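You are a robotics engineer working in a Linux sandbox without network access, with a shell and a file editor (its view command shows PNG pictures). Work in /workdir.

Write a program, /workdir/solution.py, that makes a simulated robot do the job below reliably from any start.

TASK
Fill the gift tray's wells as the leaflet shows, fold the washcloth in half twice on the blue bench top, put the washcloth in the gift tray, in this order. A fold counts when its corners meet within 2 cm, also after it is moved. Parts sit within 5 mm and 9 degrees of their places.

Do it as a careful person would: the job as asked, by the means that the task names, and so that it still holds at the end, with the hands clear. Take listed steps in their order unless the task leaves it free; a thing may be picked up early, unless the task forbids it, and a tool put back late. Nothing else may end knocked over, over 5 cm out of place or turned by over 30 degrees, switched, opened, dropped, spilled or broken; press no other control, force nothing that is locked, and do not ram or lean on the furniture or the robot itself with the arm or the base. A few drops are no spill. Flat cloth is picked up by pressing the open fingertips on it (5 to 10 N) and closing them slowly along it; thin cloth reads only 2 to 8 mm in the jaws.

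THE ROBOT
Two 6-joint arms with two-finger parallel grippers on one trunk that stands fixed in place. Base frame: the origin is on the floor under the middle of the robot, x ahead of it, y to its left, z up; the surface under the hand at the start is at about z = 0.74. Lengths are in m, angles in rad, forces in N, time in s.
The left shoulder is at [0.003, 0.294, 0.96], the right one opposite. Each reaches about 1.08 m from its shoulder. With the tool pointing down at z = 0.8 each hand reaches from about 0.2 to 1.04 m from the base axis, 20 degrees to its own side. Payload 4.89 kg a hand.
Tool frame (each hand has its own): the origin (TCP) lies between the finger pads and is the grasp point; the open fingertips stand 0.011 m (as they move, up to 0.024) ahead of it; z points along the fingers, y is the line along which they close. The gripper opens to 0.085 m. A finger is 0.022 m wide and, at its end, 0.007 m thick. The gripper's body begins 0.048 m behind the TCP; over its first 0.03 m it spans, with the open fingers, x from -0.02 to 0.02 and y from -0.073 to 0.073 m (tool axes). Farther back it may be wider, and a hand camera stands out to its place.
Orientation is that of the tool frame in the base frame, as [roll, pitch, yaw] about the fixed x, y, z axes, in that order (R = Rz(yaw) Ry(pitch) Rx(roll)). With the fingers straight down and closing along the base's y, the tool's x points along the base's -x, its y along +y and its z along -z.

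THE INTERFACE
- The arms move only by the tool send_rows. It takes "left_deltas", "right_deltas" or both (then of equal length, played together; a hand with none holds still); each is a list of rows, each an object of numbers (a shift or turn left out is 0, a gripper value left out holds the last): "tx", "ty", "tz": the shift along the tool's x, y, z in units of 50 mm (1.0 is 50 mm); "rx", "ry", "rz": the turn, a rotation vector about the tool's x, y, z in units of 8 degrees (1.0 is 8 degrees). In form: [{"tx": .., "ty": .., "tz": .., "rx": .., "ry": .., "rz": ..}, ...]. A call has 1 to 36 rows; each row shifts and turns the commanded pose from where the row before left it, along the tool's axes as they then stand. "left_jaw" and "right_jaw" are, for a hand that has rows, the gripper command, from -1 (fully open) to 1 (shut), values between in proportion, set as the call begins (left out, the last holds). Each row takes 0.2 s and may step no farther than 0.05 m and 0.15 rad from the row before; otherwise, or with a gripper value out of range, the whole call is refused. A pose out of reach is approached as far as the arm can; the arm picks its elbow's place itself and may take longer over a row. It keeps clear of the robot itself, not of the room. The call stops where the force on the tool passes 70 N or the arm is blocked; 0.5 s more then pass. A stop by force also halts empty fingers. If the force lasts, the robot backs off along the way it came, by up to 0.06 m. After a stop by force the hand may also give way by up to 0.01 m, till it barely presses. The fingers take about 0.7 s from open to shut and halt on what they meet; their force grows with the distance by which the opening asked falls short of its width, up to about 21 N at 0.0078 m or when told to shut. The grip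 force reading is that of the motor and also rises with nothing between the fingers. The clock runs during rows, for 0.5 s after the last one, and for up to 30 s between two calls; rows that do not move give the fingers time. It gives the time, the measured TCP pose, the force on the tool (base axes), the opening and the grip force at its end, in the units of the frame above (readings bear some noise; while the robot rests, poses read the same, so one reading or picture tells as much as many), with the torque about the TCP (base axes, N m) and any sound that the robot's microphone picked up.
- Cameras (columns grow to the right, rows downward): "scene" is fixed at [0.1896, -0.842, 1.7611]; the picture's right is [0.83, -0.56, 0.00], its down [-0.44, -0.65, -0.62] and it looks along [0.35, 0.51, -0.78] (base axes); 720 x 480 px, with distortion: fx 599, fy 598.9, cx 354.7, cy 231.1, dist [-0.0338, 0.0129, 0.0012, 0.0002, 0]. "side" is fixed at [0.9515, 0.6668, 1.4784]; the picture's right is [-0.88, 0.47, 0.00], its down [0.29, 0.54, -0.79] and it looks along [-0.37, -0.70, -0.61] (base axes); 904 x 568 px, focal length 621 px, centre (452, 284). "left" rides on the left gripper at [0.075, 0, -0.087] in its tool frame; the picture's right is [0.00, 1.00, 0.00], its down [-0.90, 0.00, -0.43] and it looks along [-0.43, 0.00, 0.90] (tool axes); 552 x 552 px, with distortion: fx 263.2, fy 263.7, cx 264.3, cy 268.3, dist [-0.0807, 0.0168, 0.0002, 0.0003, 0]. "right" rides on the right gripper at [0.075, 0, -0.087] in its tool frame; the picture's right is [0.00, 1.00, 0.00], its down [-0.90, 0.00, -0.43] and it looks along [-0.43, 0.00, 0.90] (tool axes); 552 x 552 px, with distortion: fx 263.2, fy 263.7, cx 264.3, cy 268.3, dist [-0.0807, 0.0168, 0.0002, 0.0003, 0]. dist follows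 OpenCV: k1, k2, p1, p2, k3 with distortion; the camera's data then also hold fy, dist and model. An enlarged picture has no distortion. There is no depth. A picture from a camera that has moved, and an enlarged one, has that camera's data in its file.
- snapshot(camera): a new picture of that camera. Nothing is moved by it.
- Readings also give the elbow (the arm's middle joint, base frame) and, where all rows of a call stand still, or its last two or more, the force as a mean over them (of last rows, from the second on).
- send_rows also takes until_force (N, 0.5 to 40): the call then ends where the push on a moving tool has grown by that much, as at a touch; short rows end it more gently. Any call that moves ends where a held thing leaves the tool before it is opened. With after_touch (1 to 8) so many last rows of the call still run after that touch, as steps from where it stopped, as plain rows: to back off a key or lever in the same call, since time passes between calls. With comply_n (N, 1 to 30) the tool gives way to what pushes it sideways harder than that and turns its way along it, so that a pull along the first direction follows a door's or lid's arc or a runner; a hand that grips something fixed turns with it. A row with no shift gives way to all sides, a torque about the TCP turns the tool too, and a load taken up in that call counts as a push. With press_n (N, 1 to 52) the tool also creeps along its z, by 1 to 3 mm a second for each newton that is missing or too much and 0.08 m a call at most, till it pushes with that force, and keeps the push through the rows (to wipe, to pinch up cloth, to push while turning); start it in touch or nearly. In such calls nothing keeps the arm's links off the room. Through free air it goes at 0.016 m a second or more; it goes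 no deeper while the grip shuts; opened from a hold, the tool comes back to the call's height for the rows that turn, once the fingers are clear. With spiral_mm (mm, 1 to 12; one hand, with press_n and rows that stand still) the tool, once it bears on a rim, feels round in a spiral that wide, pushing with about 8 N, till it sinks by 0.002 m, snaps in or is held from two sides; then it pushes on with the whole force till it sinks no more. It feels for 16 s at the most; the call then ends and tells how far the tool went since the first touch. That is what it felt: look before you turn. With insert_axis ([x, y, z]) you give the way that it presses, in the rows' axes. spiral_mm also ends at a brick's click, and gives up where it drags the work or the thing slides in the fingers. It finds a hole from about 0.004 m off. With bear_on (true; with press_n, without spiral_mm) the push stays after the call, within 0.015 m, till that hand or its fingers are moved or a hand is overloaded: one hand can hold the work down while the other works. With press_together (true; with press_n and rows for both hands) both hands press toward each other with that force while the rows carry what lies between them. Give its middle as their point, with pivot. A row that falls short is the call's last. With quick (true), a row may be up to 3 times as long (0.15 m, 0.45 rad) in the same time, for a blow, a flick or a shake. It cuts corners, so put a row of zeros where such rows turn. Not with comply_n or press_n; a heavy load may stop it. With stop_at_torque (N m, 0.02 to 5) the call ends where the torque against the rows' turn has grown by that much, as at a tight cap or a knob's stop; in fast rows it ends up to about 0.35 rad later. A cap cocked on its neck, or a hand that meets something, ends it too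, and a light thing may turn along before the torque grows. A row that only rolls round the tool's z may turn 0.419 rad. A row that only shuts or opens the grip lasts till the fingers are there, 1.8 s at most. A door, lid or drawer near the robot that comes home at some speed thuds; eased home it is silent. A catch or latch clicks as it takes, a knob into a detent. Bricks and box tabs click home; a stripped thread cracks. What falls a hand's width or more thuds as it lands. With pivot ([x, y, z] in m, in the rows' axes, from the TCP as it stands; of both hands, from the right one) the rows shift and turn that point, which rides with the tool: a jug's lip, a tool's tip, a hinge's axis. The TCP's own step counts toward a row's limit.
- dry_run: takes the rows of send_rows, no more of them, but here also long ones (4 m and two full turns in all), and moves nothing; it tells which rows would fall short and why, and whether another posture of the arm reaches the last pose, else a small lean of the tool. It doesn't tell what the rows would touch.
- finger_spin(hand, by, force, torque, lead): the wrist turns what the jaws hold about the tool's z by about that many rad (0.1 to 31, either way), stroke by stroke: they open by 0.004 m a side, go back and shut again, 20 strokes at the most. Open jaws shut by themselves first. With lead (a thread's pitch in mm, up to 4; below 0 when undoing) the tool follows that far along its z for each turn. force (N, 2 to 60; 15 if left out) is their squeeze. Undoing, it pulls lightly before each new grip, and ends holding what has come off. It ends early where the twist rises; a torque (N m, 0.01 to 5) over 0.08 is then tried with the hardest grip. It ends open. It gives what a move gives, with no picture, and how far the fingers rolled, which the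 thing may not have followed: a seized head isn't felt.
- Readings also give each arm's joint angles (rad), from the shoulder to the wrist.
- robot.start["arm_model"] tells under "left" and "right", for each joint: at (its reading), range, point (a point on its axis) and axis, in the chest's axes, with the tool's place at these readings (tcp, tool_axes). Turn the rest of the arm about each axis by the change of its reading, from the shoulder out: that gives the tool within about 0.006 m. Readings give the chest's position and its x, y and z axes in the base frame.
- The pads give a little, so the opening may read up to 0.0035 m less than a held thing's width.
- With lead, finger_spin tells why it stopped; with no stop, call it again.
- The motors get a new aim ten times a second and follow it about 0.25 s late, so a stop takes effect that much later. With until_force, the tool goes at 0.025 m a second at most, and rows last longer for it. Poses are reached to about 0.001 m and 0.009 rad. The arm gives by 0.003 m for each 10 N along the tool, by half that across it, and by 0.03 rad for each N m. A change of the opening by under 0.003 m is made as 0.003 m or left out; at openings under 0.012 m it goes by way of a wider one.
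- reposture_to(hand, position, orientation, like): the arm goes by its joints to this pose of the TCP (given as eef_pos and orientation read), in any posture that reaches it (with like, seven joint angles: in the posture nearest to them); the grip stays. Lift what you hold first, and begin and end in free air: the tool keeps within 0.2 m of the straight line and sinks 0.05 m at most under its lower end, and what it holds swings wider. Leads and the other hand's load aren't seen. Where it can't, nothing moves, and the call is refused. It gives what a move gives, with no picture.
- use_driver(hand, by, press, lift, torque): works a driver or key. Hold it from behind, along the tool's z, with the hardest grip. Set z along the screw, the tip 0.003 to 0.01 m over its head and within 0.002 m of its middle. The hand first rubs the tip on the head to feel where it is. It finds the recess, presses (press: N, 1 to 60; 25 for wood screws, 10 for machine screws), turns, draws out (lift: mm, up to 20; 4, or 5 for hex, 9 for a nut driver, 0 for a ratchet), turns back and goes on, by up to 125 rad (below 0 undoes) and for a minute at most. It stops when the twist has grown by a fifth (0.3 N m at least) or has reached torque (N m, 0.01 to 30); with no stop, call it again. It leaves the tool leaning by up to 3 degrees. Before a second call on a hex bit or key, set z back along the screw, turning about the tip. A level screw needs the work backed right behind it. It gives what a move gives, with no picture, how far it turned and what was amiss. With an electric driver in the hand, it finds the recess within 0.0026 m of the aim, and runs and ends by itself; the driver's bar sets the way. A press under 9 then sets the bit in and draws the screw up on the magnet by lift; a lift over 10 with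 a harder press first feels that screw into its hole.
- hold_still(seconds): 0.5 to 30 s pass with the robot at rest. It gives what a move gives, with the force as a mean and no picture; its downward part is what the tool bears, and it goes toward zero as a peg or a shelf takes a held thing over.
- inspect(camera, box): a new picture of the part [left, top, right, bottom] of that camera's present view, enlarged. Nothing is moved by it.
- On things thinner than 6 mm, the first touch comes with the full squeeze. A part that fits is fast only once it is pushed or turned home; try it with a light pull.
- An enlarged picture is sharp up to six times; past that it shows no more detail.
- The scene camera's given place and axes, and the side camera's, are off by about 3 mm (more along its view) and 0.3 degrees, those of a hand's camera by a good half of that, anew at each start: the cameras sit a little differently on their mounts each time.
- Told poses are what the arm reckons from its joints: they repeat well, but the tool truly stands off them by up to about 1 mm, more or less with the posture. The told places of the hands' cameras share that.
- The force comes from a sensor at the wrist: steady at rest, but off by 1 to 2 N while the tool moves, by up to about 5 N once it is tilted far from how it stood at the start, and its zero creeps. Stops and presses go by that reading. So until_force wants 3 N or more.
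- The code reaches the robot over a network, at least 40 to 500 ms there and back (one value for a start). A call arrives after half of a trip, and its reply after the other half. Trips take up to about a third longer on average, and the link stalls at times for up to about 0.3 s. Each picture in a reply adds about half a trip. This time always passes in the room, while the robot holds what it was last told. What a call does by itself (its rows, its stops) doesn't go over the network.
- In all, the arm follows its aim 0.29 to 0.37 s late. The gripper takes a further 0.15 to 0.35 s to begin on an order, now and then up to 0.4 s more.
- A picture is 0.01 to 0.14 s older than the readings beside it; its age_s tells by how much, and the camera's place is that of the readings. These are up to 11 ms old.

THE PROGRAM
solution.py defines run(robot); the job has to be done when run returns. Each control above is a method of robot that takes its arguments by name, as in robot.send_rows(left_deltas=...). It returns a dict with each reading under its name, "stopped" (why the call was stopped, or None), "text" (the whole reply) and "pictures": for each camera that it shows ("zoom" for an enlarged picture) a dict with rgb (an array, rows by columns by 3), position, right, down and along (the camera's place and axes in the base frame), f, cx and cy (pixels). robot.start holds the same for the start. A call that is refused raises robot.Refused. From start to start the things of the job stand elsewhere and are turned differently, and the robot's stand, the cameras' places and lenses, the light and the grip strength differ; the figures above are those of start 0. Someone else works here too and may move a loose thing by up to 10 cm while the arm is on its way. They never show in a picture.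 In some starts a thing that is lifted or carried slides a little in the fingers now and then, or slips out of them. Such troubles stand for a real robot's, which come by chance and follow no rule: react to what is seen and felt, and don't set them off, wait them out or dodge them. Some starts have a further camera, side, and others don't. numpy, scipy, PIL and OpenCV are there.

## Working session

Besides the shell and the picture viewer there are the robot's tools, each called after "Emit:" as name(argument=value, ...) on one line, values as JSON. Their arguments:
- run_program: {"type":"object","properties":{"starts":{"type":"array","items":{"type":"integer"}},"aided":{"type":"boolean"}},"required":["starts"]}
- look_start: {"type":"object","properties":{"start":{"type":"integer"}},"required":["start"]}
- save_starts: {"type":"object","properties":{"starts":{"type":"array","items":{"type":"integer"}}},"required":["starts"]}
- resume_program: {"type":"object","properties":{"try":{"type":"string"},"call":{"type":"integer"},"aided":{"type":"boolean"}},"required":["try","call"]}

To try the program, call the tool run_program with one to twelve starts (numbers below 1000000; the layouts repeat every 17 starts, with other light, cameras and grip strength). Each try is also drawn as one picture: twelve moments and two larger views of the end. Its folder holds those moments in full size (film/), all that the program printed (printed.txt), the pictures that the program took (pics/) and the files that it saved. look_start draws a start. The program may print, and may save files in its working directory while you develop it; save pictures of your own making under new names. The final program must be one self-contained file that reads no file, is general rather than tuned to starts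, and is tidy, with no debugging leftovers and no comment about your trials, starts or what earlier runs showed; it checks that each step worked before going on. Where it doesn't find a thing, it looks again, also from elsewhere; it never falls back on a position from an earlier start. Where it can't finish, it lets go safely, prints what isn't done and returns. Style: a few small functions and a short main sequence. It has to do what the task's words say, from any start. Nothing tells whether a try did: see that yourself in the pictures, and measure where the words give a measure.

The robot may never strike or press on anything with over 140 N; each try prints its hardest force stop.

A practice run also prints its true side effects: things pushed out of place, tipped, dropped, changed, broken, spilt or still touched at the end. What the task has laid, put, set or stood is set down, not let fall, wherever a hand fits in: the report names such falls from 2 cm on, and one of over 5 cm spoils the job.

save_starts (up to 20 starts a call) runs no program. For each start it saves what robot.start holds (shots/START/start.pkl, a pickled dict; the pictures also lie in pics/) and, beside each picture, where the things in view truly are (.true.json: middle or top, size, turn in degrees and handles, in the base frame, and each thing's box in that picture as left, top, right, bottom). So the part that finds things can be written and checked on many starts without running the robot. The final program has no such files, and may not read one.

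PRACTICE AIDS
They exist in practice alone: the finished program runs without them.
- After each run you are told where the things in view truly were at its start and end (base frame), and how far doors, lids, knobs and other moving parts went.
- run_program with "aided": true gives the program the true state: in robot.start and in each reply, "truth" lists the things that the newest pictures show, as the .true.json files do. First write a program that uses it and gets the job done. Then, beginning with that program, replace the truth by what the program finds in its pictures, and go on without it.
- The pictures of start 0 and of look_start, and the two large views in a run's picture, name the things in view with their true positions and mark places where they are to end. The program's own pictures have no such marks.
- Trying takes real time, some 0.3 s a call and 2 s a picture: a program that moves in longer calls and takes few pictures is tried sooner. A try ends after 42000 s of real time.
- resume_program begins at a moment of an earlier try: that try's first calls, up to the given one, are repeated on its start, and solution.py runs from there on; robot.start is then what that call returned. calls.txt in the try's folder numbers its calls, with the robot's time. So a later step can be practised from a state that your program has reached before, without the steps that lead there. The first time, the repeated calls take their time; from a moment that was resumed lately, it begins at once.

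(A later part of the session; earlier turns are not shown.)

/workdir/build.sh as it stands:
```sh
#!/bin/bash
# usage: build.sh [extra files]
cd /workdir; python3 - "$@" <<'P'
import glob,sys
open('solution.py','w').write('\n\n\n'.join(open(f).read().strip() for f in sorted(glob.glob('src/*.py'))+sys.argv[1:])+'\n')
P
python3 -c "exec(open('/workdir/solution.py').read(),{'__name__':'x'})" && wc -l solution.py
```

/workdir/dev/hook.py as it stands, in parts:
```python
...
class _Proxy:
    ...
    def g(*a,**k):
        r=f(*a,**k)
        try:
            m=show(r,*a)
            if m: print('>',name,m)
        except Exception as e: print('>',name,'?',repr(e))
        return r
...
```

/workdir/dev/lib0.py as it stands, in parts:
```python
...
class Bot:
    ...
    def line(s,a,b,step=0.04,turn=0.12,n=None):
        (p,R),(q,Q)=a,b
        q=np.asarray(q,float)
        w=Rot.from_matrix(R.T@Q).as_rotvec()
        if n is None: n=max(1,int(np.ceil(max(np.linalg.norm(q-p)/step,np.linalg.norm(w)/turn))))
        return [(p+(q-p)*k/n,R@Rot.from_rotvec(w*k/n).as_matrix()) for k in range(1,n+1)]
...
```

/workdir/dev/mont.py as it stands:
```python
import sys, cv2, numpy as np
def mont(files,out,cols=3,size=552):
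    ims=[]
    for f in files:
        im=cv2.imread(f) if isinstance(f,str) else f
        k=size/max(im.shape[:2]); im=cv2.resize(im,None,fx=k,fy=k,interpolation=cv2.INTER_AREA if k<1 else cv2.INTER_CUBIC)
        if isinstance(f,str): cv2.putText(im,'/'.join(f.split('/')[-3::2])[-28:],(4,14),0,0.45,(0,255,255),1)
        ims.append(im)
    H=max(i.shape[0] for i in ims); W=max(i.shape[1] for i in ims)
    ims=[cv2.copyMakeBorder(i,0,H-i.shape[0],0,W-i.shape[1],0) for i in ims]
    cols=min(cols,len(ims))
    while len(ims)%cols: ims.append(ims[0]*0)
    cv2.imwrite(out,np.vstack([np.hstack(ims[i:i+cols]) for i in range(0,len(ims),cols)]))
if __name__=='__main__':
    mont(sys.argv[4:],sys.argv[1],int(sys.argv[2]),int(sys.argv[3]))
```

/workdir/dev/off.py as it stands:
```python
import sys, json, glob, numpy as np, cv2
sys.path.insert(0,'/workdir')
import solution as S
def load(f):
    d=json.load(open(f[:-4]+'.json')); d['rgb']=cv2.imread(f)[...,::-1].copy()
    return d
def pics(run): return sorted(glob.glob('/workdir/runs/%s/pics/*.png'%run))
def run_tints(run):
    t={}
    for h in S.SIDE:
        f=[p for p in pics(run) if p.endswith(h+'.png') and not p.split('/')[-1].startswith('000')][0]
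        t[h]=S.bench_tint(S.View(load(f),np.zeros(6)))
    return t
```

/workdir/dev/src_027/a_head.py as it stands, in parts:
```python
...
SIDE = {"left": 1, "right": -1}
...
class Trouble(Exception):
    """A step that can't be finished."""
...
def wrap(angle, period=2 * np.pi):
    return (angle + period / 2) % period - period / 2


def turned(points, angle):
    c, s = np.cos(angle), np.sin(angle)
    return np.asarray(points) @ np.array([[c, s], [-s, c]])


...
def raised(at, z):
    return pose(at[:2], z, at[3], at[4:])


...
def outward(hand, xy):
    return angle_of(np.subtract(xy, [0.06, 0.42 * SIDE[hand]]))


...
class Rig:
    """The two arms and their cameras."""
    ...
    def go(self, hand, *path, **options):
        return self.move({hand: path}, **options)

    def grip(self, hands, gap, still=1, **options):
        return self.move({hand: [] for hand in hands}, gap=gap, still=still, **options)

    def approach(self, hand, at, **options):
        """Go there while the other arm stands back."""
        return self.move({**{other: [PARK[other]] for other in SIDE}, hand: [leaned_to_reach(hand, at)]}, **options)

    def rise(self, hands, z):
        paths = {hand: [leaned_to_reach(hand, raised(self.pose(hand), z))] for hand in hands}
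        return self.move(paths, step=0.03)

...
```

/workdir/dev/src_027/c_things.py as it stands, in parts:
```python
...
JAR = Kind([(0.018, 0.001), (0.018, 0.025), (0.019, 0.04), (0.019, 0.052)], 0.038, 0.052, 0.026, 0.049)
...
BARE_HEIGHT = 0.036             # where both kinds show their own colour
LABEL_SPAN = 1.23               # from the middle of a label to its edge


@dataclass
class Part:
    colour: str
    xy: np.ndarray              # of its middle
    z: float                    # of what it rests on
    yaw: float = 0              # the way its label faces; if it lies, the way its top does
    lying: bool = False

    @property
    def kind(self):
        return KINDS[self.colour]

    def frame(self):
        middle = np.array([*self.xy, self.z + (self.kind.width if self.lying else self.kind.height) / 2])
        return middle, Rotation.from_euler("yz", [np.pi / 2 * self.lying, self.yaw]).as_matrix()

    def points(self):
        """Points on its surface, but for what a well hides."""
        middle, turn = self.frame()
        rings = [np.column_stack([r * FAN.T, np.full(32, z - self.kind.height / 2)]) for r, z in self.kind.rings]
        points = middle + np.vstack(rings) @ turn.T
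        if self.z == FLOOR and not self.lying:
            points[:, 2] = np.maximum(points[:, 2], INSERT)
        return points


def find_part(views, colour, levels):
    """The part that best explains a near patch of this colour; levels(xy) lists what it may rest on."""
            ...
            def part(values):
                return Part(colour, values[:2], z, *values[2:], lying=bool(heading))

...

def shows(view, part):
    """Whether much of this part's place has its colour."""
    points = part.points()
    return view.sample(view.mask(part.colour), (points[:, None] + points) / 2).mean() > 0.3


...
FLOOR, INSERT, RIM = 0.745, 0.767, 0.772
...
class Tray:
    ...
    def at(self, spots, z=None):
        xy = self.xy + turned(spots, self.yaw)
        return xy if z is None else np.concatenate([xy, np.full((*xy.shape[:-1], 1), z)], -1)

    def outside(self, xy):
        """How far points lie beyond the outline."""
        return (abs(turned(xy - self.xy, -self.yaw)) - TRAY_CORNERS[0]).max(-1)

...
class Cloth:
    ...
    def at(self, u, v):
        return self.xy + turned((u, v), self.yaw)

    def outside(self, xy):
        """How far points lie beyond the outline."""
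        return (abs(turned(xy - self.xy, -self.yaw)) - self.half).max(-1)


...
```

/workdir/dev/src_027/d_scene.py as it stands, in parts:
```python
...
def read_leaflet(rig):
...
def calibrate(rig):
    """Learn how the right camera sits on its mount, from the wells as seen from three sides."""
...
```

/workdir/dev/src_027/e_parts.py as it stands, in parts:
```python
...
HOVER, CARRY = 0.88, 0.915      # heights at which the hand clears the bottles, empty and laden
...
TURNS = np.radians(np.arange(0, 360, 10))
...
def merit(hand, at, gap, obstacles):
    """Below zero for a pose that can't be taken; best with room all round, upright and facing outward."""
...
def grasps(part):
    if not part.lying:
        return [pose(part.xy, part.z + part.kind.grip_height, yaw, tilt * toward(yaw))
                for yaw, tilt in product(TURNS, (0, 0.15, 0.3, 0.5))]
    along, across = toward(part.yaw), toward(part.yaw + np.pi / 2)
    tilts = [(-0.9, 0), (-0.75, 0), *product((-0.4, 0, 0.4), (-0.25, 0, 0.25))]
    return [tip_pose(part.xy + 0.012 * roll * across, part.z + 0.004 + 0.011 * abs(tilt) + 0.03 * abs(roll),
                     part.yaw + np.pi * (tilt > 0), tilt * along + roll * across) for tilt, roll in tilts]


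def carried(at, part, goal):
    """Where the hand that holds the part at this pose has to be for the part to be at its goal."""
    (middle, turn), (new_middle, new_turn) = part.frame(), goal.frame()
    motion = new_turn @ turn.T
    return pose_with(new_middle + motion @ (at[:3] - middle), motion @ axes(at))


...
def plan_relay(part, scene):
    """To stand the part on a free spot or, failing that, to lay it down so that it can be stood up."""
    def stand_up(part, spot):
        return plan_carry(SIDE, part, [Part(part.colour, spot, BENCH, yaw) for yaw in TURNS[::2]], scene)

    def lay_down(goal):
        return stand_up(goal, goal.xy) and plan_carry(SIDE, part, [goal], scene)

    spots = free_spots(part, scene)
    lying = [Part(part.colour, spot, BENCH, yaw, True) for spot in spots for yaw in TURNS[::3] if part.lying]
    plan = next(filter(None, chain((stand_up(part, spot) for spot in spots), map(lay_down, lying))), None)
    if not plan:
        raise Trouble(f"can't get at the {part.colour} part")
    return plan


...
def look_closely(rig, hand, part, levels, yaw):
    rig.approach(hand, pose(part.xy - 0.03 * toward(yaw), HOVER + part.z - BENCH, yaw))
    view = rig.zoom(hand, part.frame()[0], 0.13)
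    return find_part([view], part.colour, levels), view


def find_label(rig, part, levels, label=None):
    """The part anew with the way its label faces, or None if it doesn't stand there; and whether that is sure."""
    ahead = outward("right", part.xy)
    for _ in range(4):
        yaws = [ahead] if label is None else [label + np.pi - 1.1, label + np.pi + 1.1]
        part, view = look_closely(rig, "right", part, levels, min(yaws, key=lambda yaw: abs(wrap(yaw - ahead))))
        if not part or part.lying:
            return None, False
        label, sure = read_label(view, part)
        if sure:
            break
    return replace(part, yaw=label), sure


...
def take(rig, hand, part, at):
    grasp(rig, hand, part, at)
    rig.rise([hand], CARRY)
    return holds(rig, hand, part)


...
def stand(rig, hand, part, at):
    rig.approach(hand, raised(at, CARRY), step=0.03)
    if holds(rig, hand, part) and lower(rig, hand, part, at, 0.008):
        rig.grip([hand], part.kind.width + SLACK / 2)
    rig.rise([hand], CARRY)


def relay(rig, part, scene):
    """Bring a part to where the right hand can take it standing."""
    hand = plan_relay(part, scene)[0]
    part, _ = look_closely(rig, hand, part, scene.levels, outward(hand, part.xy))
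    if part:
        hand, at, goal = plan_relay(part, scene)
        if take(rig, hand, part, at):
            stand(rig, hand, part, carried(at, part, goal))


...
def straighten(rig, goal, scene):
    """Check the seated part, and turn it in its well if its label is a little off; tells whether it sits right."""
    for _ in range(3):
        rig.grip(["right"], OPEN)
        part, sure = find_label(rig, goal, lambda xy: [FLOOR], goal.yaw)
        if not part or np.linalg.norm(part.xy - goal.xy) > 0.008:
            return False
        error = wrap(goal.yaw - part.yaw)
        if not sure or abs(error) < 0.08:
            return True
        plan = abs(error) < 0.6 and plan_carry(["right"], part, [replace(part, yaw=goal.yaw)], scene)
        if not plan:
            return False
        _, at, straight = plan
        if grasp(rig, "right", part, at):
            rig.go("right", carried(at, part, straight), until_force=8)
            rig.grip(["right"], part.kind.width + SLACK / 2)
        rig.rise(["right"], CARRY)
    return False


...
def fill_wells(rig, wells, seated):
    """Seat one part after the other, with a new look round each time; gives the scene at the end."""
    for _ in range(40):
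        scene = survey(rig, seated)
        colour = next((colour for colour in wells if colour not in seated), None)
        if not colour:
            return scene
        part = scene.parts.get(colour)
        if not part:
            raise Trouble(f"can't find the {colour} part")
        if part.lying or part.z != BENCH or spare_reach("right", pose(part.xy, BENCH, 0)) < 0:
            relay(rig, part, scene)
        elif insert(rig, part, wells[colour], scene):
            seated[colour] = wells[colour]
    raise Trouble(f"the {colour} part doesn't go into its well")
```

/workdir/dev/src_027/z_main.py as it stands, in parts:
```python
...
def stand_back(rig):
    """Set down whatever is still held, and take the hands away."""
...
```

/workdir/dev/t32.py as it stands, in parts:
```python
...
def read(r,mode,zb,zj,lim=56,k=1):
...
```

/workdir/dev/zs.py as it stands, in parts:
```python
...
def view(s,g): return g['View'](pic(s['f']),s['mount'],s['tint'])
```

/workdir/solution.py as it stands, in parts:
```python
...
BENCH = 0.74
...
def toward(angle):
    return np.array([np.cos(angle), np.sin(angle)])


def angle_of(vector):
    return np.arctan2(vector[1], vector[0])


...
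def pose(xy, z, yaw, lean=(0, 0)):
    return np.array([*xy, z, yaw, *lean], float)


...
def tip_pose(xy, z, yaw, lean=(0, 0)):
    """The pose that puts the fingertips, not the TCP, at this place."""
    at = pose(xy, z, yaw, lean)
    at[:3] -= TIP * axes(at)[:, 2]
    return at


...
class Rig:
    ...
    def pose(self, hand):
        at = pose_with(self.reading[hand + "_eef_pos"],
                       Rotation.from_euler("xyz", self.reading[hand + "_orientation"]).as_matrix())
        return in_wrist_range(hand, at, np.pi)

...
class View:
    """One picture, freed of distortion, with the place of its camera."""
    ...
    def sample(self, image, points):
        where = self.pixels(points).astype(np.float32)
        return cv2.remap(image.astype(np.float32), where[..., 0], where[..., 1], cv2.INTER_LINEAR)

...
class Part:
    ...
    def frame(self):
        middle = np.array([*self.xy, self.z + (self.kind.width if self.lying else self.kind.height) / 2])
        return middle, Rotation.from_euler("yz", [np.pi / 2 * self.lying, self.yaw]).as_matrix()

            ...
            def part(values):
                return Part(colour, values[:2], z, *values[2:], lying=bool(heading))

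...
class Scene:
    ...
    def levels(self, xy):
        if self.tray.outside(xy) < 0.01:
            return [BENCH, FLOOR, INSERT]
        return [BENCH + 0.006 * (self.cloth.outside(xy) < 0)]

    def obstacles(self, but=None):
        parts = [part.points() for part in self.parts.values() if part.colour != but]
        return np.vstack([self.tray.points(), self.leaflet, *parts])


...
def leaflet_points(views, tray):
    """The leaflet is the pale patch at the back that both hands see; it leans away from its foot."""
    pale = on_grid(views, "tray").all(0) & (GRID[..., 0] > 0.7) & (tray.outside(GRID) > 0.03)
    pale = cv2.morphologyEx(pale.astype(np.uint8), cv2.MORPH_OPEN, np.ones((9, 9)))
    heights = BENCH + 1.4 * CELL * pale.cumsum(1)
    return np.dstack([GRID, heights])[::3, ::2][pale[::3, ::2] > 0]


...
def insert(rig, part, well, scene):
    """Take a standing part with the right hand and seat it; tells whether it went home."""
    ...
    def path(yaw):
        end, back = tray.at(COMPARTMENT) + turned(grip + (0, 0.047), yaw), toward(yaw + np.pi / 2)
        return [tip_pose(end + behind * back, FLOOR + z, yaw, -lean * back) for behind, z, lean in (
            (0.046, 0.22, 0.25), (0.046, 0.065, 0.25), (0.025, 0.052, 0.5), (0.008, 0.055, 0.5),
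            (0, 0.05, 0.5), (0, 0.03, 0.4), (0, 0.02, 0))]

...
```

```bash
cd /workdir && cat > /tmp/c.py <<'EOF'
import sys,pickle; sys.path.insert(0,'/workdir/dev')
from off import *
from solution import *
from mont import mont
R=pickle.load(open('dev/jars.pkl','rb'))
L=[r for r in R if r[-1]]+[r for r in R if '028_start3013' in r[0] and r[0][-12:-9] in('284','301')]
rs=np.random.RandomState(0)
St=[R[i] for i in rs.choice(len(R),13,replace=False)]
def unroll(v,p):
    middle,turn=p.frame()
    f=angle_of((v.place-middle)@turn)
    a=f+np.radians(np.arange(-40,41,1.))
    z=np.arange(-0.004,0.056,0.00025)
    pts=np.concatenate([np.broadcast_to(0.0185*toward(a).T,(len(z),len(a),2)),np.broadcast_to(z[:,None,None]-0.026,(len(z),len(a),1))],2)
    return v.sample(v.rgb,middle+pts@turn.T)
ims=[];raw=[]
for f,t,col,xy,z,yaw,ly in L+St:
    v=View(load(f),np.zeros(6),t); p=Part(col,xy,z,yaw,ly)
    u=unroll(v,p)[::-1,:,::-1].astype(np.uint8).copy()
    for zz in (0.016,0.036): cv2.line(u,(0,int(240-(zz+0.004)/0.00025)),(5,int(240-(zz+0.004)/0.00025)),(255,255,255))
    ims.append(u); raw.append(f); print(f[14:],col,ly,round(float(yaw),2),z,v.rgb.shape)
im=np.vstack([np.hstack(ims[:12]),np.hstack(ims[12:24])]); cv2.imwrite('/tmp/m.png',cv2.resize(im,None,fx=1.4,fy=1.6))
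mont(raw[:11],'/tmp/m2.png',4,300)
EOF
python /tmp/c.py
```

```text
025_start2013/pics/254_zoom.png green True 0.12 0.74 (552, 552, 3)
025_start2013/pics/273_zoom.png green True 1.06 0.74 (552, 552, 3)
025_start2013/pics/291_zoom.png green True 1.05 0.74 (552, 552, 3)
025_start2013/pics/310_zoom.png green True 4.21 0.74 (552, 552, 3)
025_start2013/pics/328_zoom.png green True 1.05 0.74 (552, 552, 3)
025_start2014/pics/178_zoom.png green True 0.71 0.74 (552, 552, 3)
025_start2014/pics/189_zoom.png green True 0.71 0.74 (552, 552, 3)
028_start3013/pics/249_zoom.png green True 5.18 0.74 (552, 552, 3)
028_start3013/pics/265_zoom.png green True 6.29 0.74 (552, 552, 3)
028_start3013/pics/284_zoom.png green False 0.0 0.74 (552, 552, 3)
028_start3013/pics/301_zoom.png green False 0.0 0.745 (552, 552, 3)
021_start2012/pics/259_zoom.png green False 0.0 0.745 (552, 552, 3)
021_start2009/pics/319_zoom.png red False 0.0 0.74 (552, 552, 3)
014_start11/pics/225_zoom.png green False 0.0 0.74 (552, 552, 3)
028_start3013/pics/180_zoom.png purple False 0.0 0.74 (552, 552, 3)
025_start2010/pics/363_zoom.png red False 0.0 0.74 (552, 552, 3)
028_start3010/pics/140_zoom.png purple False 0.0 0.74 (552, 552, 3)
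021_start2019/pics/343_zoom.png red False 0.0 0.74 (552, 552, 3)
028_start3019/pics/255_zoom.png red False 0.0 0.74 (552, 552, 3)
025_start2007/pics/211_zoom.png red False 0.0 0.74 (552, 552, 3)
021_start2012/pics/163_zoom.png purple False 0.0 0.74 (552, 552, 3)
028_start3010/pics/216_zoom.png red False 0.0 0.74 (552, 552, 3)
025_start2007/pics/155_zoom.png green False 0.0 0.74 (552, 552, 3)
028_start3011/pics/223_zoom.png green False 0.0 0.745 (552, 552, 3)
```

View /tmp/m.png

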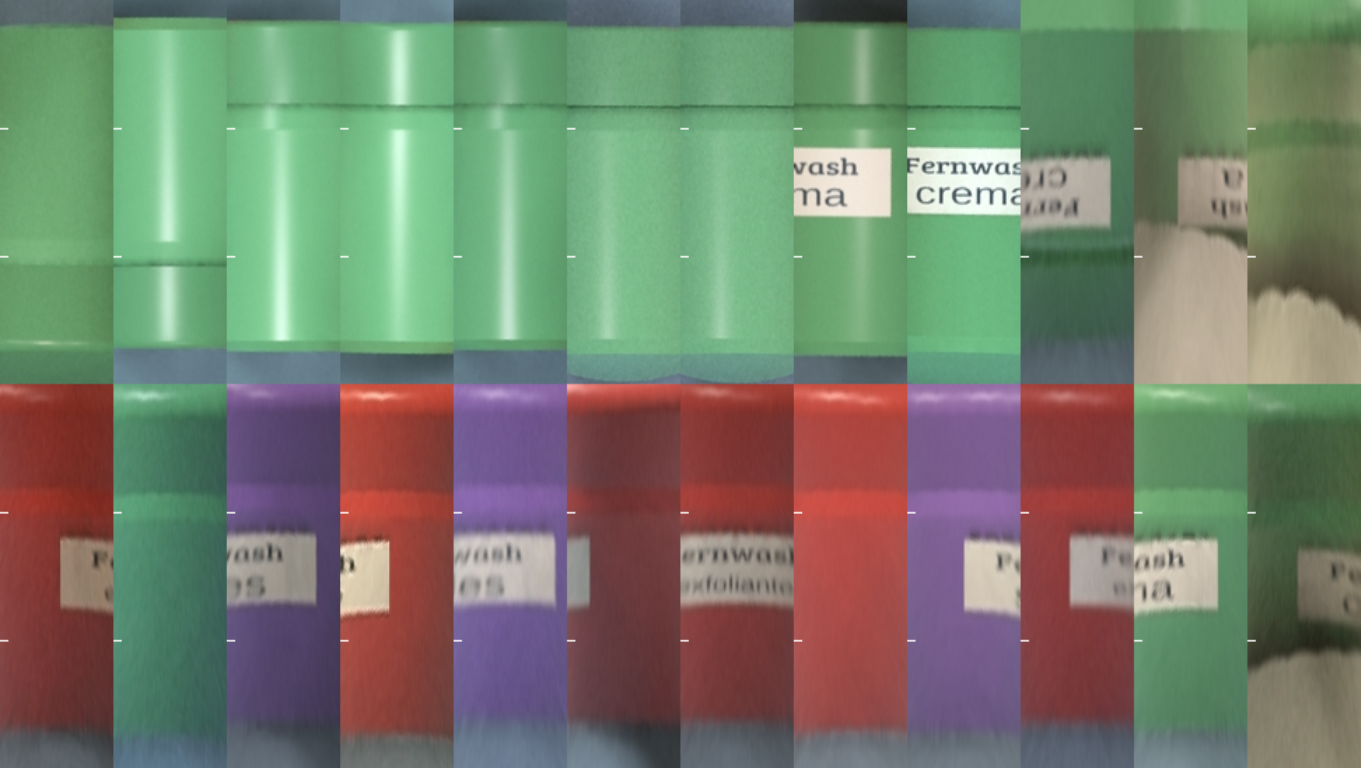

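View /tmp/m2.png

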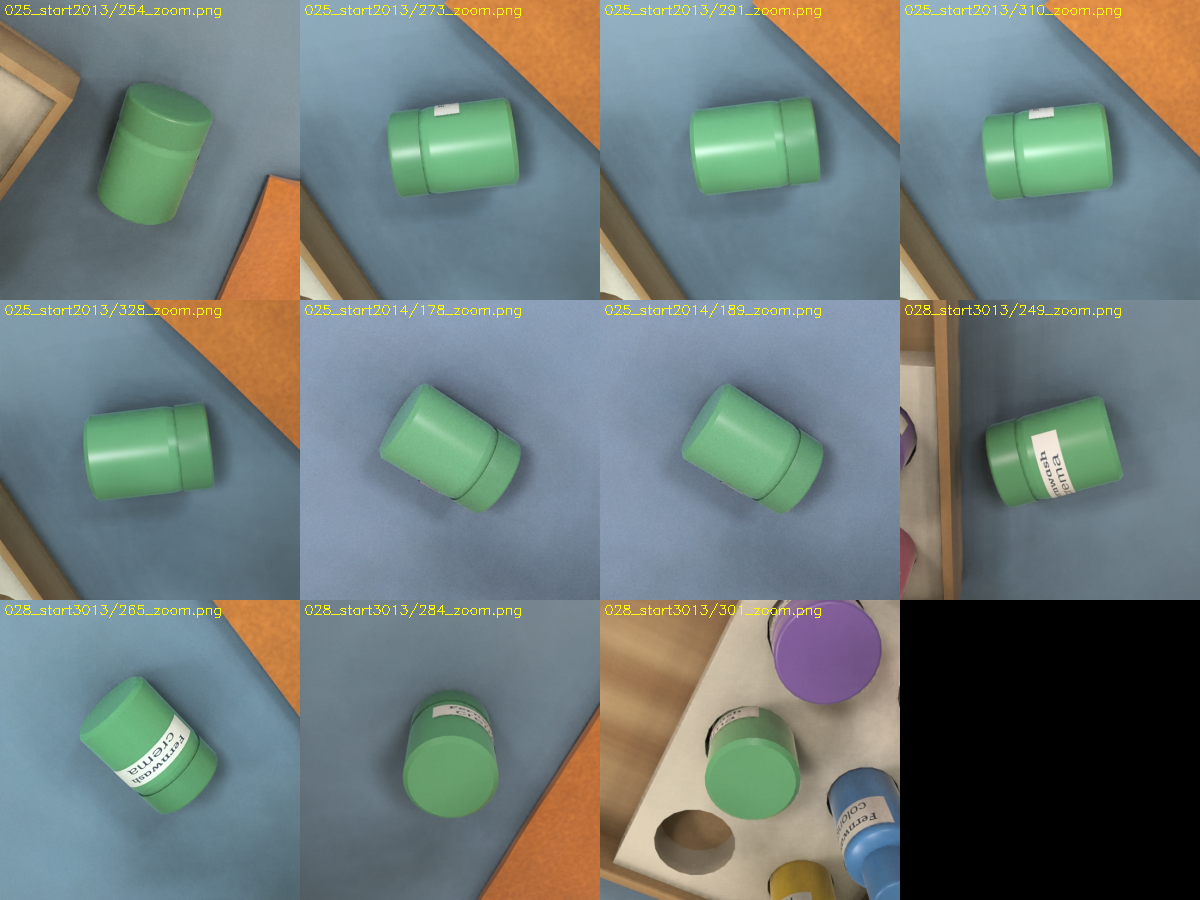

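```bash
cd /workdir && cat > /tmp/c.py <<'EOF'
import sys,pickle; sys.path.insert(0,'/workdir/dev')
from off import *
from solution import *
from mont import mont
R=pickle.load(open('dev/jars.pkl','rb'))
def seams(view, part):
    middle, turn = part.frame()
    ring = 0.0185 * toward(angle_of((view.place - middle) @ turn) + np.linspace(-0.6, 0.6, 40)).T
    def step(heights):
        points = np.array([np.column_stack([ring, np.full(40, z)]) for z in heights])
        profile = np.log(view.sample(view.rgb.sum(2), middle + points @ turn.T).mean(1))
        return np.ptp(profile[3:] - profile[:-3])
    return step(np.arange(0.009, 0.018, 0.0003)), step(-np.arange(0.009, 0.018, 0.0003))
out=[]
for f,t,col,xy,z,yaw,ly in R:
    if z!=BENCH: continue
    v=View(load(f),np.zeros(6),t); p=Part(col,xy,z,yaw,ly)
    a,b=seams(v,p); out.append((b/a,a,b,ly,col,f[14:]))
out.sort(reverse=True)
for o in out[:16]: print(np.round(o[:3],3),*o[3:])
print([np.round(o[:3],3) for o in out if o[3]], len(out))
mont(['runs/'+o[-1] for o in out[:12]],'/tmp/m2.png',4,300)
EOF
python /tmp/c.py
```

```text
[1.32735e+02 4.00000e-03 4.95000e-01] True green 025_start2013/pics/273_zoom.png
[3.4958e+01 9.0000e-03 3.1700e-01] False green 028_start3013/pics/284_zoom.png
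[1.5067e+01 8.0000e-03 1.1900e-01] True green 025_start2013/pics/254_zoom.png
[0.833 0.032 0.027] False purple 028_start3015/pics/221_zoom.png
[0.618 0.028 0.018] False purple 028_start3011/pics/163_zoom.png
[0.429 0.037 0.016] False purple 021_start2008/pics/165_zoom.png
[0.407 0.038 0.015] False green 014_start11/pics/244_zoom.png
[0.358 0.025 0.009] False red 021_start2019/pics/357_zoom.png
[0.348 0.072 0.025] False red 021_start2011/pics/442_zoom.png
[0.278 0.059 0.016] False red 028_start3015/pics/351_zoom.png
[0.257 0.101 0.026] False red 025_start2010/pics/345_zoom.png
[0.244 0.03  0.007] False red 021_start2020/pics/252_zoom.png
[0.234 0.036 0.008] False purple 014_start11/pics/188_zoom.png
[0.233 0.042 0.01 ] False purple 025_start2010/pics/240_zoom.png
[0.225 0.038 0.009] False green 014_start0/pics/189_zoom.png
[0.216 0.082 0.018] False red 028_start3017/pics/295_zoom.png
[array([1.32735e+02, 4.00000e-03, 4.95000e-01], dtype=float32), array([1.5067e+01, 8.0000e-03, 1.1900e-01], dtype=float32), array([0.017, 0.331, 0.006], dtype=float32), array([0.015, 0.337, 0.005], dtype=float32), array([0.013, 0.755, 0.01 ], dtype=float32), array([0.013, 0.779, 0.01 ], dtype=float32), array([0.012, 0.779, 0.009], dtype=float32), array([0.011, 0.455, 0.005], dtype=float32), array([0.008, 0.545, 0.004], dtype=float32)] 350
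```

View /tmp/m2.png

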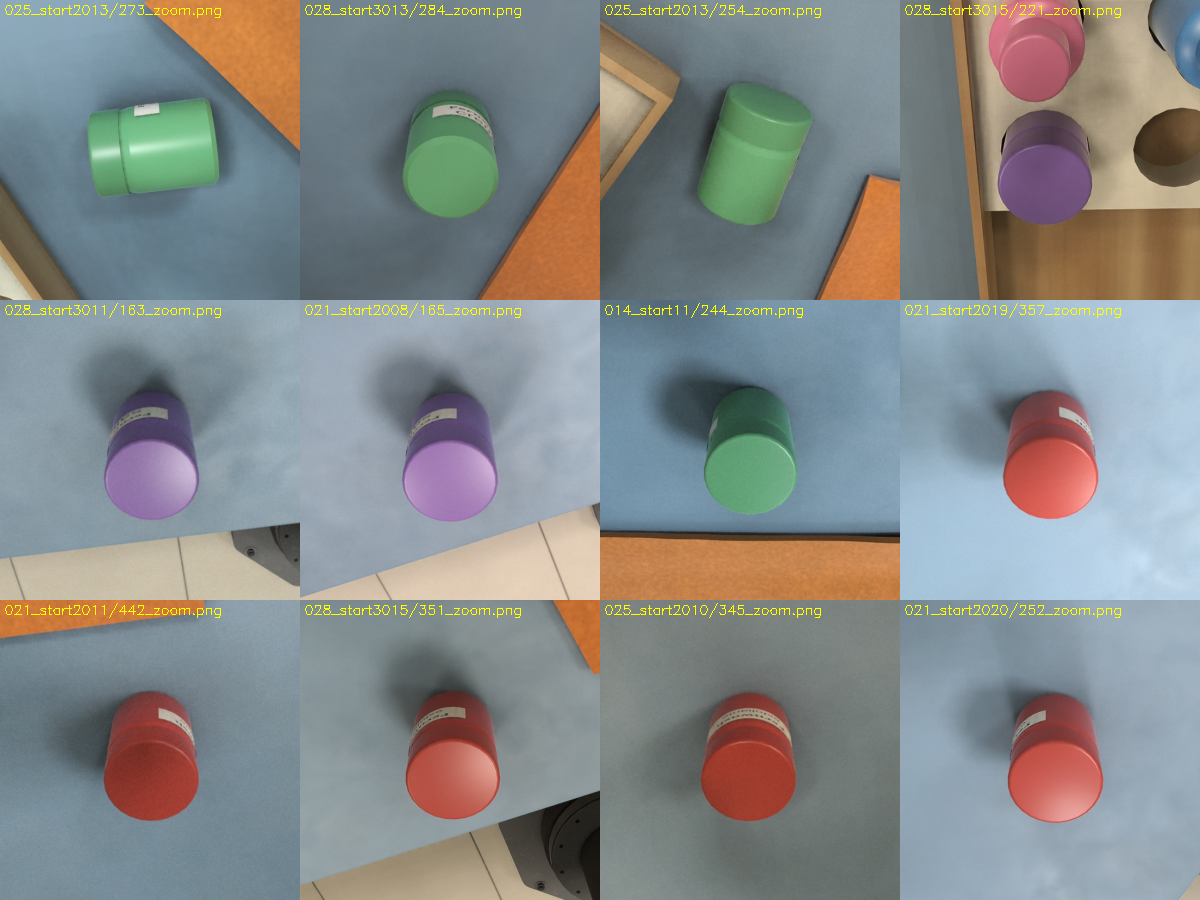

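```bash
cd /workdir && cp -r src dev/src_028 && python - <<'EOF'
import re
def sub(f,a,b,n=1):
    s=open(f).read(); assert s.count(a)>=1,(f,a); 
    if n: assert s.count(a)==n,(f,a,s.count(a))
    open(f,'w').write(s.replace(a,b))
f='src/c_things.py'
sub(f,'''LABEL_SPAN = 1.23               # from the middle of a label to its edge
''','''LABEL_SPAN = 1.23               # from the middle of a label to its edge
UPRIGHT, LYING, INVERTED = 0, np.pi / 2, np.pi
''')
sub(f,"    lying: bool = False\n","    pitch: float = UPRIGHT\n")
sub(f,'''        middle = np.array([*self.xy, self.z + (self.kind.width if self.lying else self.kind.height) / 2])
        return middle, Rotation.from_euler("yz", [np.pi / 2 * self.lying, self.yaw]).as_matrix()
''','''        middle = np.array([*self.xy, self.z + (self.kind.width if self.pitch == LYING else self.kind.height) / 2])
        return middle, Rotation.from_euler("yz", [self.pitch, self.yaw]).as_matrix()
''')
sub(f,"if self.z == FLOOR and not self.lying:","if self.z == FLOOR and self.pitch == UPRIGHT:")
sub(f,"*values[2:], lying=bool(heading))","*values[2:], pitch=LYING if heading else UPRIGHT)")
sub(f,'''def shows(view, part):''','''def lid_checked(view, part):
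    """A jar's outline hardly tells its ends apart, but the seam under its lid does."""
    middle, turn = part.frame()
    ring = 0.0185 * toward(angle_of((view.place - middle) @ turn) + np.linspace(-0.6, 0.6, 40)).T

    def seam(end):
        rings = np.array([np.column_stack([ring, np.full(len(ring), end * z)]) for z in np.arange(0.009, 0.018, 3e-4)])
        profile = np.log(view.sample(view.rgb.sum(2), middle + rings @ turn.T).mean(1) + 1)
        return np.ptp(profile[3:] - profile[:-3])

    if part.pitch == LYING and seam(-1) > seam(1):
        return replace(part, yaw=part.yaw + np.pi)
    if part.pitch == UPRIGHT and part.z != FLOOR and seam(-1) > max(3 * seam(1), 0.06):
        return replace(part, yaw=angle_of(view.place[:2] - part.xy), pitch=INVERTED)
    return part


def shows(view, part):''')
f='src/e_parts.py'
sub(f,'''    if not part.lying:
        return [pose(part.xy, part.z + part.kind.grip_height, yaw, tilt * toward(yaw))
                for yaw, tilt in product(TURNS, (0, 0.15, 0.3, 0.5))]
    along, across = toward(part.yaw), toward(part.yaw + np.pi / 2)
    tilts = [(-0.9, 0), (-0.75, 0), *product((-0.4, 0, 0.4), (-0.25, 0, 0.25))]
    return [tip_pose(part.xy + 0.012 * roll * across, part.z + 0.004 + 0.011 * abs(tilt) + 0.03 * abs(roll),
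                     part.yaw + np.pi * (tilt > 0), tilt * along + roll * across) for tilt, roll in tilts]
''','''    along, across = toward(part.yaw), toward(part.yaw + np.pi / 2)
    if part.pitch == UPRIGHT:
        return [pose(part.xy, part.z + part.kind.grip_height, yaw, tilt * toward(yaw))
                for yaw, tilt in product(TURNS, (0, 0.15, 0.3, 0.5))]
    if part.pitch == INVERTED:
        return [tip_pose(part.xy - 0.006 * along, part.z + part.kind.height / 2, part.yaw + np.pi, -0.75 * along)]
    ways = [(-0.9, 0, 0), (-0.75, 0, 0), *product((-0.4, 0, 0.4), (-0.25, 0, 0.25), (0, np.pi))]
    return [tip_pose(part.xy + 0.012 * roll * across, part.z + 0.004 + 0.011 * abs(tilt) + 0.03 * abs(roll),
                     part.yaw + turn, tilt * along + roll * across) for tilt, roll, turn in ways]
''')
sub(f,"Part(part.colour, spot, BENCH, yaw, True) for spot in spots for yaw in TURNS[::3] if part.lying]","Part(part.colour, spot, BENCH, yaw, LYING) for spot in spots for yaw in TURNS[::3] if part.pitch]")
sub(f,'''    return find_part([view], part.colour, levels), view
''','''    part = find_part([view], part.colour, levels)
    return lid_checked(view, part) if part and part.kind is JAR else part, view
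''')
sub(f,'''    """The part anew with the way its label faces, or None if it doesn't stand there; and whether that is sure."""''','''    """The part anew, if it is there, with the way its label faces; and whether that is sure."""''')
sub(f,'''        if not part or part.lying:
            return None, False
''','''        if not part or part.pitch != UPRIGHT:
            return part, False
''')
sub(f,"if not part or np.linalg.norm(part.xy - goal.xy) > 0.008:","if not part or part.pitch != UPRIGHT or np.linalg.norm(part.xy - goal.xy) > 0.008:")
sub(f,"if part.lying or part.z != BENCH","if part.pitch != UPRIGHT or part.z != BENCH")
EOF
sed -i 's/P\.lying/P.pitch/; s/p\.lying/p.pitch/; s/LYING %.2f'"'"'%P.yaw/PITCH %.2f yaw %.2f'"'"'%(P.pitch,P.yaw)/' dev/hook.py; grep -n "pitch" dev/hook.py | cut -c1-150; ./build.sh; grep -n "lying" solution.py
cat > /tmp/mc.py <<'EOF'
import sys,time; sys.path.insert(0,'/workdir/dev')
from off import *
from solution import *
run='028_start3012'; T=run_tints(run); P='/workdir/runs/%s/pics/'%run
views=[View(load(P+'271_left.png'),np.zeros(6),T['left']),View(load(P+'272_right.png'),np.zeros(6),T['right'])]
tray, cloth = (next(filter(None, map(find, views[::-1])), None) for find in (find_tray, find_cloth))
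scene = Scene(tray, cloth, 0.53, leaflet_points(views[:2], tray), {})
rs=np.random.RandomState(1)
cases=[((0.942,0.4615),-2.984,'red',LYING),((0.7,-0.2),np.pi,'red',INVERTED),((0.7,0.2),np.pi,'red',INVERTED),((0.9,0.45),np.pi,'red',INVERTED)]
for i in range(40): cases.append(((rs.uniform(.56,1.05),rs.uniform(-.2,.6)),rs.uniform(-3.14,3.14),rs.choice(['red','pink']),LYING))
for xy,yaw,c,pitch in cases:
    xy=np.array(xy); p=Part(c,xy,scene.levels(xy)[0],yaw,pitch); t=time.time()
    d=np.linalg.norm(scene.obstacles()[:,:2]-xy,axis=1).min()
    if d<0.03: continue
    try: h,at,g=plan_relay(p,scene); r=(h,np.round(at[3:],2),np.round(carried(at,p,g)[3:],2),round(g.pitch,1))
    except Trouble: r='FAIL'
    print(np.round(xy,2),round(yaw,1),c,round(d,2),r,'%.1fs'%(time.time()-t))
EOF
python /tmp/mc.py
```

```text
42:    return '%s %s z%.3f %s'%(P.colour,_mm(P.xy),P.z,'PITCH %.2f yaw %.2f'%(P.pitch,P.yaw) if P.pitch else '')+(' err %s tilt %s'%(_mm(P.xy-t['centr
47:_wrap('survey',lambda r,*a:'tray %s %.1f parts %s'%(_mm(r.tray.xy),np.degrees(r.tray.yaw),{c:np.round(p.xy*1e3).tolist()+(['LY%.1f'%p.yaw] if p.pit
1061 solution.py
675:    lying = [Part(part.colour, spot, BENCH, yaw, LYING) for spot in spots for yaw in TURNS[::3] if part.pitch]
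676:    plan = next(filter(None, chain((stand_up(part, spot) for spot in spots), map(lay_down, lying))), None)
[0.94 0.46] -3.0 red 0.29 ('left', array([ 0.16,  0.  , -0.  ]), array([-2.62, -0.  ,  0.  ]), 1.6) 1.6s
[ 0.7 -0.2] 3.1 red 0.05 ('right', array([ 6.28,  0.75, -0.  ]), array([ 3.14,  0.82, -0.  ]), 1.6) 1.4s
[0.7 0.2] 3.1 red 0.31 ('right', array([ 6.28,  0.75, -0.  ]), array([ 3.14,  0.82, -0.  ]), 1.6) 1.5s
[0.9  0.45] 3.1 red 0.29 ('left', array([ 6.28,  0.75, -0.  ]), array([-2.62,  0.71,  0.41]), 1.6) 1.5s
[0.76 0.38] -3.1 pink 0.31 ('left', array([ 0.  , -0.4 , -0.25]), array([3.14, 0.4 , 0.25]), 1.6) 1.6s
[0.73 0.12] 0.2 red 0.27 ('left', array([ 0.24, -0.73, -0.18]), array([0.  , 0.82, 0.  ]), 0) 1.4s
[0.71 0.22] -0.4 red 0.3 ('left', array([-0.36, -0.7 ,  0.26]), array([-0.  ,  0.82,  0.  ]), 0) 1.4s
[0.57 0.34] -0.5 pink 0.46 ('left', array([-0.52, -0.78,  0.45]), array([0.  , 0.67, 0.  ]), 0) 1.4s
[0.77 0.55] 1.7 pink 0.44 ('left', array([ 1.75,  0.16, -0.89]), array([-0.  ,  0.67, -0.  ]), 0) 1.4s
[0.98 0.46] 2.1 pink 0.28 ('left', array([ 2.07,  0.43, -0.79]), array([0.  , 0.67, 0.  ]), 0) 1.4s
[0.64 0.5 ] -2.5 pink 0.49 ('left', array([-2.52,  0.73,  0.52]), array([0.  , 0.67, 0.  ]), 0) 1.4s
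[0.89 0.13] -1.9 red 0.11 ('left', array([-1.9 ,  0.29,  0.85]), array([-0.  ,  0.67,  0.  ]), 0) 1.4s
[0.71 0.35] 2.1 pink 0.34 ('left', array([ 2.1 ,  0.46, -0.78]), array([ 0.  ,  0.67, -0.  ]), 0) 1.6s
[0.58 0.3 ] 1.0 pink 0.45 ('left', array([ 1.01, -0.48, -0.76]), array([-0.  ,  0.67, -0.  ]), 0) 1.7s
[0.7  0.43] -2.5 red 0.4 ('left', array([-2.49,  0.72,  0.54]), array([-0.  ,  0.67, -0.  ]), 0) 1.5s
[ 0.79 -0.12] 2.5 pink 0.14 ('right', array([ 2.53,  0.74, -0.51]), array([0.7 , 0.51, 0.43]), 0) 1.6s
[ 0.62 -0.18] 1.1 red 0.11 ('right', array([ 1.12, -0.39, -0.81]), array([0.7 , 0.51, 0.43]), 0) 1.7s
[ 0.84 -0.08] 0.6 red 0.16 ('right', array([0.56, 0.  , 0.  ]), array([-0.,  0.,  0.]), 1.6) 2.0s
[0.67 0.23] 2.8 pink 0.34 ('right', array([ 2.83,  0.86, -0.28]), array([0.7 , 0.51, 0.43]), 0) 1.6s
[ 0.76 -0.16] 0.2 red 0.09 ('right', array([0.23, 0.  , 0.  ]), array([0., 0., 0.]), 1.6) 2.1s
[0.63 0.43] -3.0 pink 0.46 ('left', array([ 0.19, -0.35, -0.32]), array([3.14, 0.4 , 0.25]), 1.6) 1.8s
[0.75 0.23] 1.0 pink 0.27 ('left', array([ 0.96, -0.52, -0.74]), array([-0.  ,  0.67, -0.  ]), 0) 1.6s
[0.73 0.4 ] 1.4 pink 0.36 ('left', array([ 1.42, -0.14, -0.89]), array([0.  , 0.67, 0.  ]), 0) 1.6s
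[0.9  0.32] -0.9 red 0.18 ('left', array([-0.92,  0.  ,  0.  ]), array([0., 0., 0.]), 1.6) 1.9s
[0.69 0.52] -0.5 pink 0.46 ('left', array([-0.45, -0.81,  0.39]), array([0.  , 0.67, 0.  ]), 0) 1.6s
[0.57 0.2 ] -2.7 red 0.44 ('left', array([-2.68,  0.8 ,  0.4 ]), array([-0.  ,  0.67, -0.  ]), 0) 1.6s
[0.75 0.41] 1.7 red 0.35 ('left', array([ 1.71,  0.12, -0.89]), array([-0.  ,  0.67, -0.  ]), 0) 1.6s
[0.56 0.29] -1.1 red 0.46 ('left', array([-1.09, -0.42,  0.8 ]), array([-0.  ,  0.67,  0.  ]), 0) 1.7s
[0.56 0.37] -0.2 pink 0.48 ('left', array([-0.18, -0.88,  0.16]), array([-0.  ,  0.67,  0.  ]), 0) 1.6s
[ 0.87 -0.19] 2.7 pink 0.12 ('right', array([ 2.7 ,  0.81, -0.39]), array([0.7 , 0.51, 0.43]), 0) 1.6s
[ 0.83 -0.14] -0.2 pink 0.14 ('right', array([-0.17,  0.  ,  0.  ]), array([0., 0., 0.]), 1.6) 2.0s
[1.02 0.36] -2.7 pink 0.18 ('left', array([-2.73,  0.82,  0.36]), array([0.  , 0.67, 0.  ]), 0) 1.6s
[ 0.81 -0.03] -2.8 red 0.19 ('left', array([-2.83,  0.86,  0.28]), array([0.  , 0.67, 0.  ]), 0) 1.6s
[ 0.62 -0.18] -3.0 pink 0.11 ('left', array([-2.98,  0.89,  0.15]), array([-0.  ,  0.67, -0.  ]), 0) 1.6s
[ 0.81 -0.12] -1.3 pink 0.15 ('right', array([-1.33, -0.22,  0.87]), array([0.7 , 0.51, 0.43]), 0) 1.6s
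[0.83 0.47] -2.4 red 0.34 ('left', array([-2.36,  0.64,  0.63]), array([0.  , 0.67, 0.  ]), 0) 1.6s
[0.6  0.26] -0.5 red 0.41 ('left', array([-0.52, -0.78,  0.44]), array([-0.  ,  0.67,  0.  ]), 0) 1.6s
[0.57 0.44] -1.7 pink 0.51 ('left', array([-1.68,  0.1 ,  0.89]), array([0.  , 0.67, 0.  ]), 0) 1.6s
[0.86 0.14] 1.6 pink 0.14 ('left', array([ 1.58,  0.01, -0.9 ]), array([-0.  ,  0.67, -0.  ]), 0) 1.6s
```

```bash
cd /workdir && python - <<'EOF'
s=open('/tmp/mc.py').read()
s=s[:s.index('cases=')]+'''
cases=[]
for i in range(40): cases.append(((rs.uniform(.93,1.06),rs.uniform(.2,.6)),rs.uniform(-3.14,3.14),rs.choice(['red','pink']),LYING))
for i in range(150): cases.append(((rs.uniform(.56,1.0),rs.uniform(-.7,-.2)),rs.uniform(-3.14,3.14),rs.choice(['red','pink']),LYING))
n=0
for xy,yaw,c,pitch in cases:
    xy=np.array(xy); p=Part(c,xy,BENCH,yaw,pitch); t=time.time()
    o=tray.outside(p.points()[:,:2])
    if o.min()<0:
        q=turned(p.points()[:,:2]-tray.xy,-tray.yaw)
        if o.max()>-0.006 or q[:,1].max()>0.028: continue
        p.z=FLOOR
    if o.min()>0.04 and xy[1]<0: continue
    n+=1
    try: h,at,g=plan_relay(p,scene)
    except Trouble: print('FAIL',np.round(xy,2),round(yaw,1),c,p.z,round(o.min(),3),round(o.max(),3),round(wrap(yaw-tray.yaw),1),'%.1fs'%(time.time()-t))
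print(n)
'''
open('/tmp/mc2.py','w').write(s)
EOF
python /tmp/mc2.py
```

```text
FAIL [1.06 0.33] 1.2 pink 0.74 0.574 0.663 0.5 10.6s
FAIL [ 0.8  -0.63] -2.8 red 0.74 0.009 0.051 2.8 12.1s
FAIL [ 0.83 -0.42] -1.1 red 0.745 -0.061 -0.011 -1.9 11.5s
FAIL [ 0.61 -0.45] 2.4 pink 0.74 0.013 0.053 1.7 11.2s
FAIL [ 0.71 -0.23] 0.5 red 0.74 0.003 0.043 -0.2 11.4s
FAIL [ 0.65 -0.49] -1.0 pink 0.74 0.008 0.045 -1.7 12.0s
FAIL [ 0.75 -0.62] 2.4 pink 0.74 0.017 0.052 1.7 9.7s
FAIL [ 0.61 -0.31] -2.5 red 0.74 0.011 0.05 3.1 11.1s
81
```

```bash
cd /workdir && python - <<'EOF'
def sub(f,a,b,n=1):
    s=open(f).read(); assert s.count(a)==n,(f,a,s.count(a))
    open(f,'w').write(s.replace(a,b))
f='src/e_parts.py'
sub(f,'''    plan = next(filter(None, chain((stand_up(part, spot) for spot in spots), map(lay_down, lying))), None)
    if not plan:
        raise Trouble(f"can't get at the {part.colour} part")
    return plan
''','''    return next(filter(None, chain((stand_up(part, spot) for spot in spots), map(lay_down, lying))), None)
''')
sub(f,'''def relay(rig, part, scene):
    """Bring a part to where the right hand can take it standing."""
    hand = plan_relay(part, scene)[0]
    part, _ = look_closely(rig, hand, part, scene.levels, outward(hand, part.xy))
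    if part:
        hand, at, goal = plan_relay(part, scene)
        if take(rig, hand, part, at):
            stand(rig, hand, part, carried(at, part, goal))
''','''def roll_clear(rig, hand, part, scene):
    """Roll a lying part away from what it lies against, under the shut fingertips."""
    obstacles = scene.obstacles(part.colour)
    away = max((part.yaw - np.pi / 2, part.yaw + np.pi / 2),
               key=lambda way: np.linalg.norm(obstacles[:, :2] - part.xy - 0.01 * toward(way), axis=1).min())
    at = max((tip_pose(part.xy, part.z + part.kind.width + 0.003, yaw) for yaw in (away, away + np.pi)),
             key=lambda at: merit(hand, at, 0, obstacles))
    if part.pitch != LYING or merit(hand, at, 0, obstacles) < 0:
        raise Trouble(f"can't get at the {part.colour} part")
    rig.approach(hand, raised(at, HOVER), gap=0)
    if not rig.go(hand, at, until_force=6):
        rig.grip([hand], None, still=4, press_n=4)
        rig.go(hand, pose(at[:2] + 0.028 * toward(away), rig.pose(hand)[2], at[3]), step=0.003, press_n=4)
    rig.rise([hand], CARRY)


def relay(rig, part, scene):
    """Bring a part to where the right hand can take it standing."""
    hand = "left" if part.xy[1] > 0 else "right"
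    part, _ = look_closely(rig, hand, part, scene.levels, outward(hand, part.xy))
    plan = part and plan_relay(part, scene)
    if plan:
        hand, at, goal = plan
        if take(rig, hand, part, at):
            stand(rig, hand, part, carried(at, part, goal))
    elif part:
        roll_clear(rig, hand, part, scene)
''')
EOF
cat > dev/resfill.py <<'EOF'
def run(robot):
    rig = Rig(robot)
    rig.rise(SIDE,1.1)
    calibrate(rig)
    wells = read_leaflet(rig); seated=dict(wells)
    try: fill_wells(rig, wells, seated)
    except Trouble as t: print('TROUBLE',t)
    stand_back(rig)
EOF
./build.sh dev/resfill.py dev/hook.py; grep -n "inspect\|snapshot" runs/028_start3013/calls.txt | sed -n 45,80p | tr '\n' ';'; ls runs/028_start3013/pics/*png | sed 's/.*\///' | tr '\n' ' '
```

```text
1154 solution.py
178:178 327.9 s snapshot;179:179 328.0 s snapshot;181:181 333.1 s inspect;195:195 366.2 s snapshot;196:196 366.4 s snapshot;198:198 369.5 s inspect;200:200 371.6 s inspect;207:207 387.0 s inspect;209:209 389.5 s snapshot;210:210 389.7 s snapshot;212:212 394.5 s inspect;224:224 421.2 s snapshot;225:225 421.4 s snapshot;227:227 426.8 s inspect;241:241 464.9 s snapshot;242:242 465.1 s snapshot;244:244 468.4 s inspect;251:251 482.1 s inspect;260:260 500.5 s inspect;262:262 503.5 s snapshot;263:263 503.6 s snapshot;265:265 508.7 s inspect;279:279 541.9 s snapshot;280:280 542.0 s snapshot;282:282 545.3 s inspect;289:289 560.0 s inspect;298:298 578.6 s inspect;300:300 581.4 s snapshot;301:301 581.6 s snapshot;303:303 584.8 s snapshot;306:306 590.3 s snapshot;316:316 610.3 s snapshot;319:319 614.2 s snapshot;330:330 634.1 s snapshot;332:332 637.0 s snapshot;333:333 637.1 s snapshot;000_left.png 000_right.png 000_scene.png 000_side.png 002_left.png 003_right.png 006_right.png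 008_right.png 011_right.png 013_zoom.png 016_left.png 017_right.png 019_zoom.png 029_zoom.png 041_zoom.png 043_left.png 044_right.png 047_zoom.png 065_left.png 066_right.png 068_zoom.png 077_zoom.png 088_zoom.png 091_left.png 092_right.png 094_zoom.png 110_left.png 111_right.png 114_zoom.png 122_zoom.png 124_left.png 125_right.png 127_zoom.png 136_left.png 137_right.png 139_zoom.png 147_zoom.png 157_zoom.png 159_left.png 160_right.png 163_zoom.png 175_left.png 176_right.png 178_zoom.png 180_zoom.png 188_zoom.png 198_zoom.png 209_zoom.png 211_left.png 212_right.png 215_zoom.png 230_left.png 231_right.png 233_zoom.png 236_zoom.png 243_zoom.png 245_left.png 246_right.png 249_zoom.png 262_left.png 263_right.png 265_zoom.png 281_left.png 282_right.png 284_zoom.png 291_zoom.png 301_zoom.png 303_left.png 304_right.png 306_zoom.png 321_left.png 322_right.png 324_zoom.png 332_zoom.png 342_zoom.png 344_left.png 345_right.png 347_right.png 350_right.png 361_right.png 364_right.png 375_right.png 377_left.png 378_right.png 380_zoom.png 384_right.png 407_right.png 
```

```bash
cd /workdir && sed -i '/calibrate(rig)/d' dev/resfill.py && ./build.sh dev/resfill.py dev/hook.py
```

```text
1153 solution.py
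```

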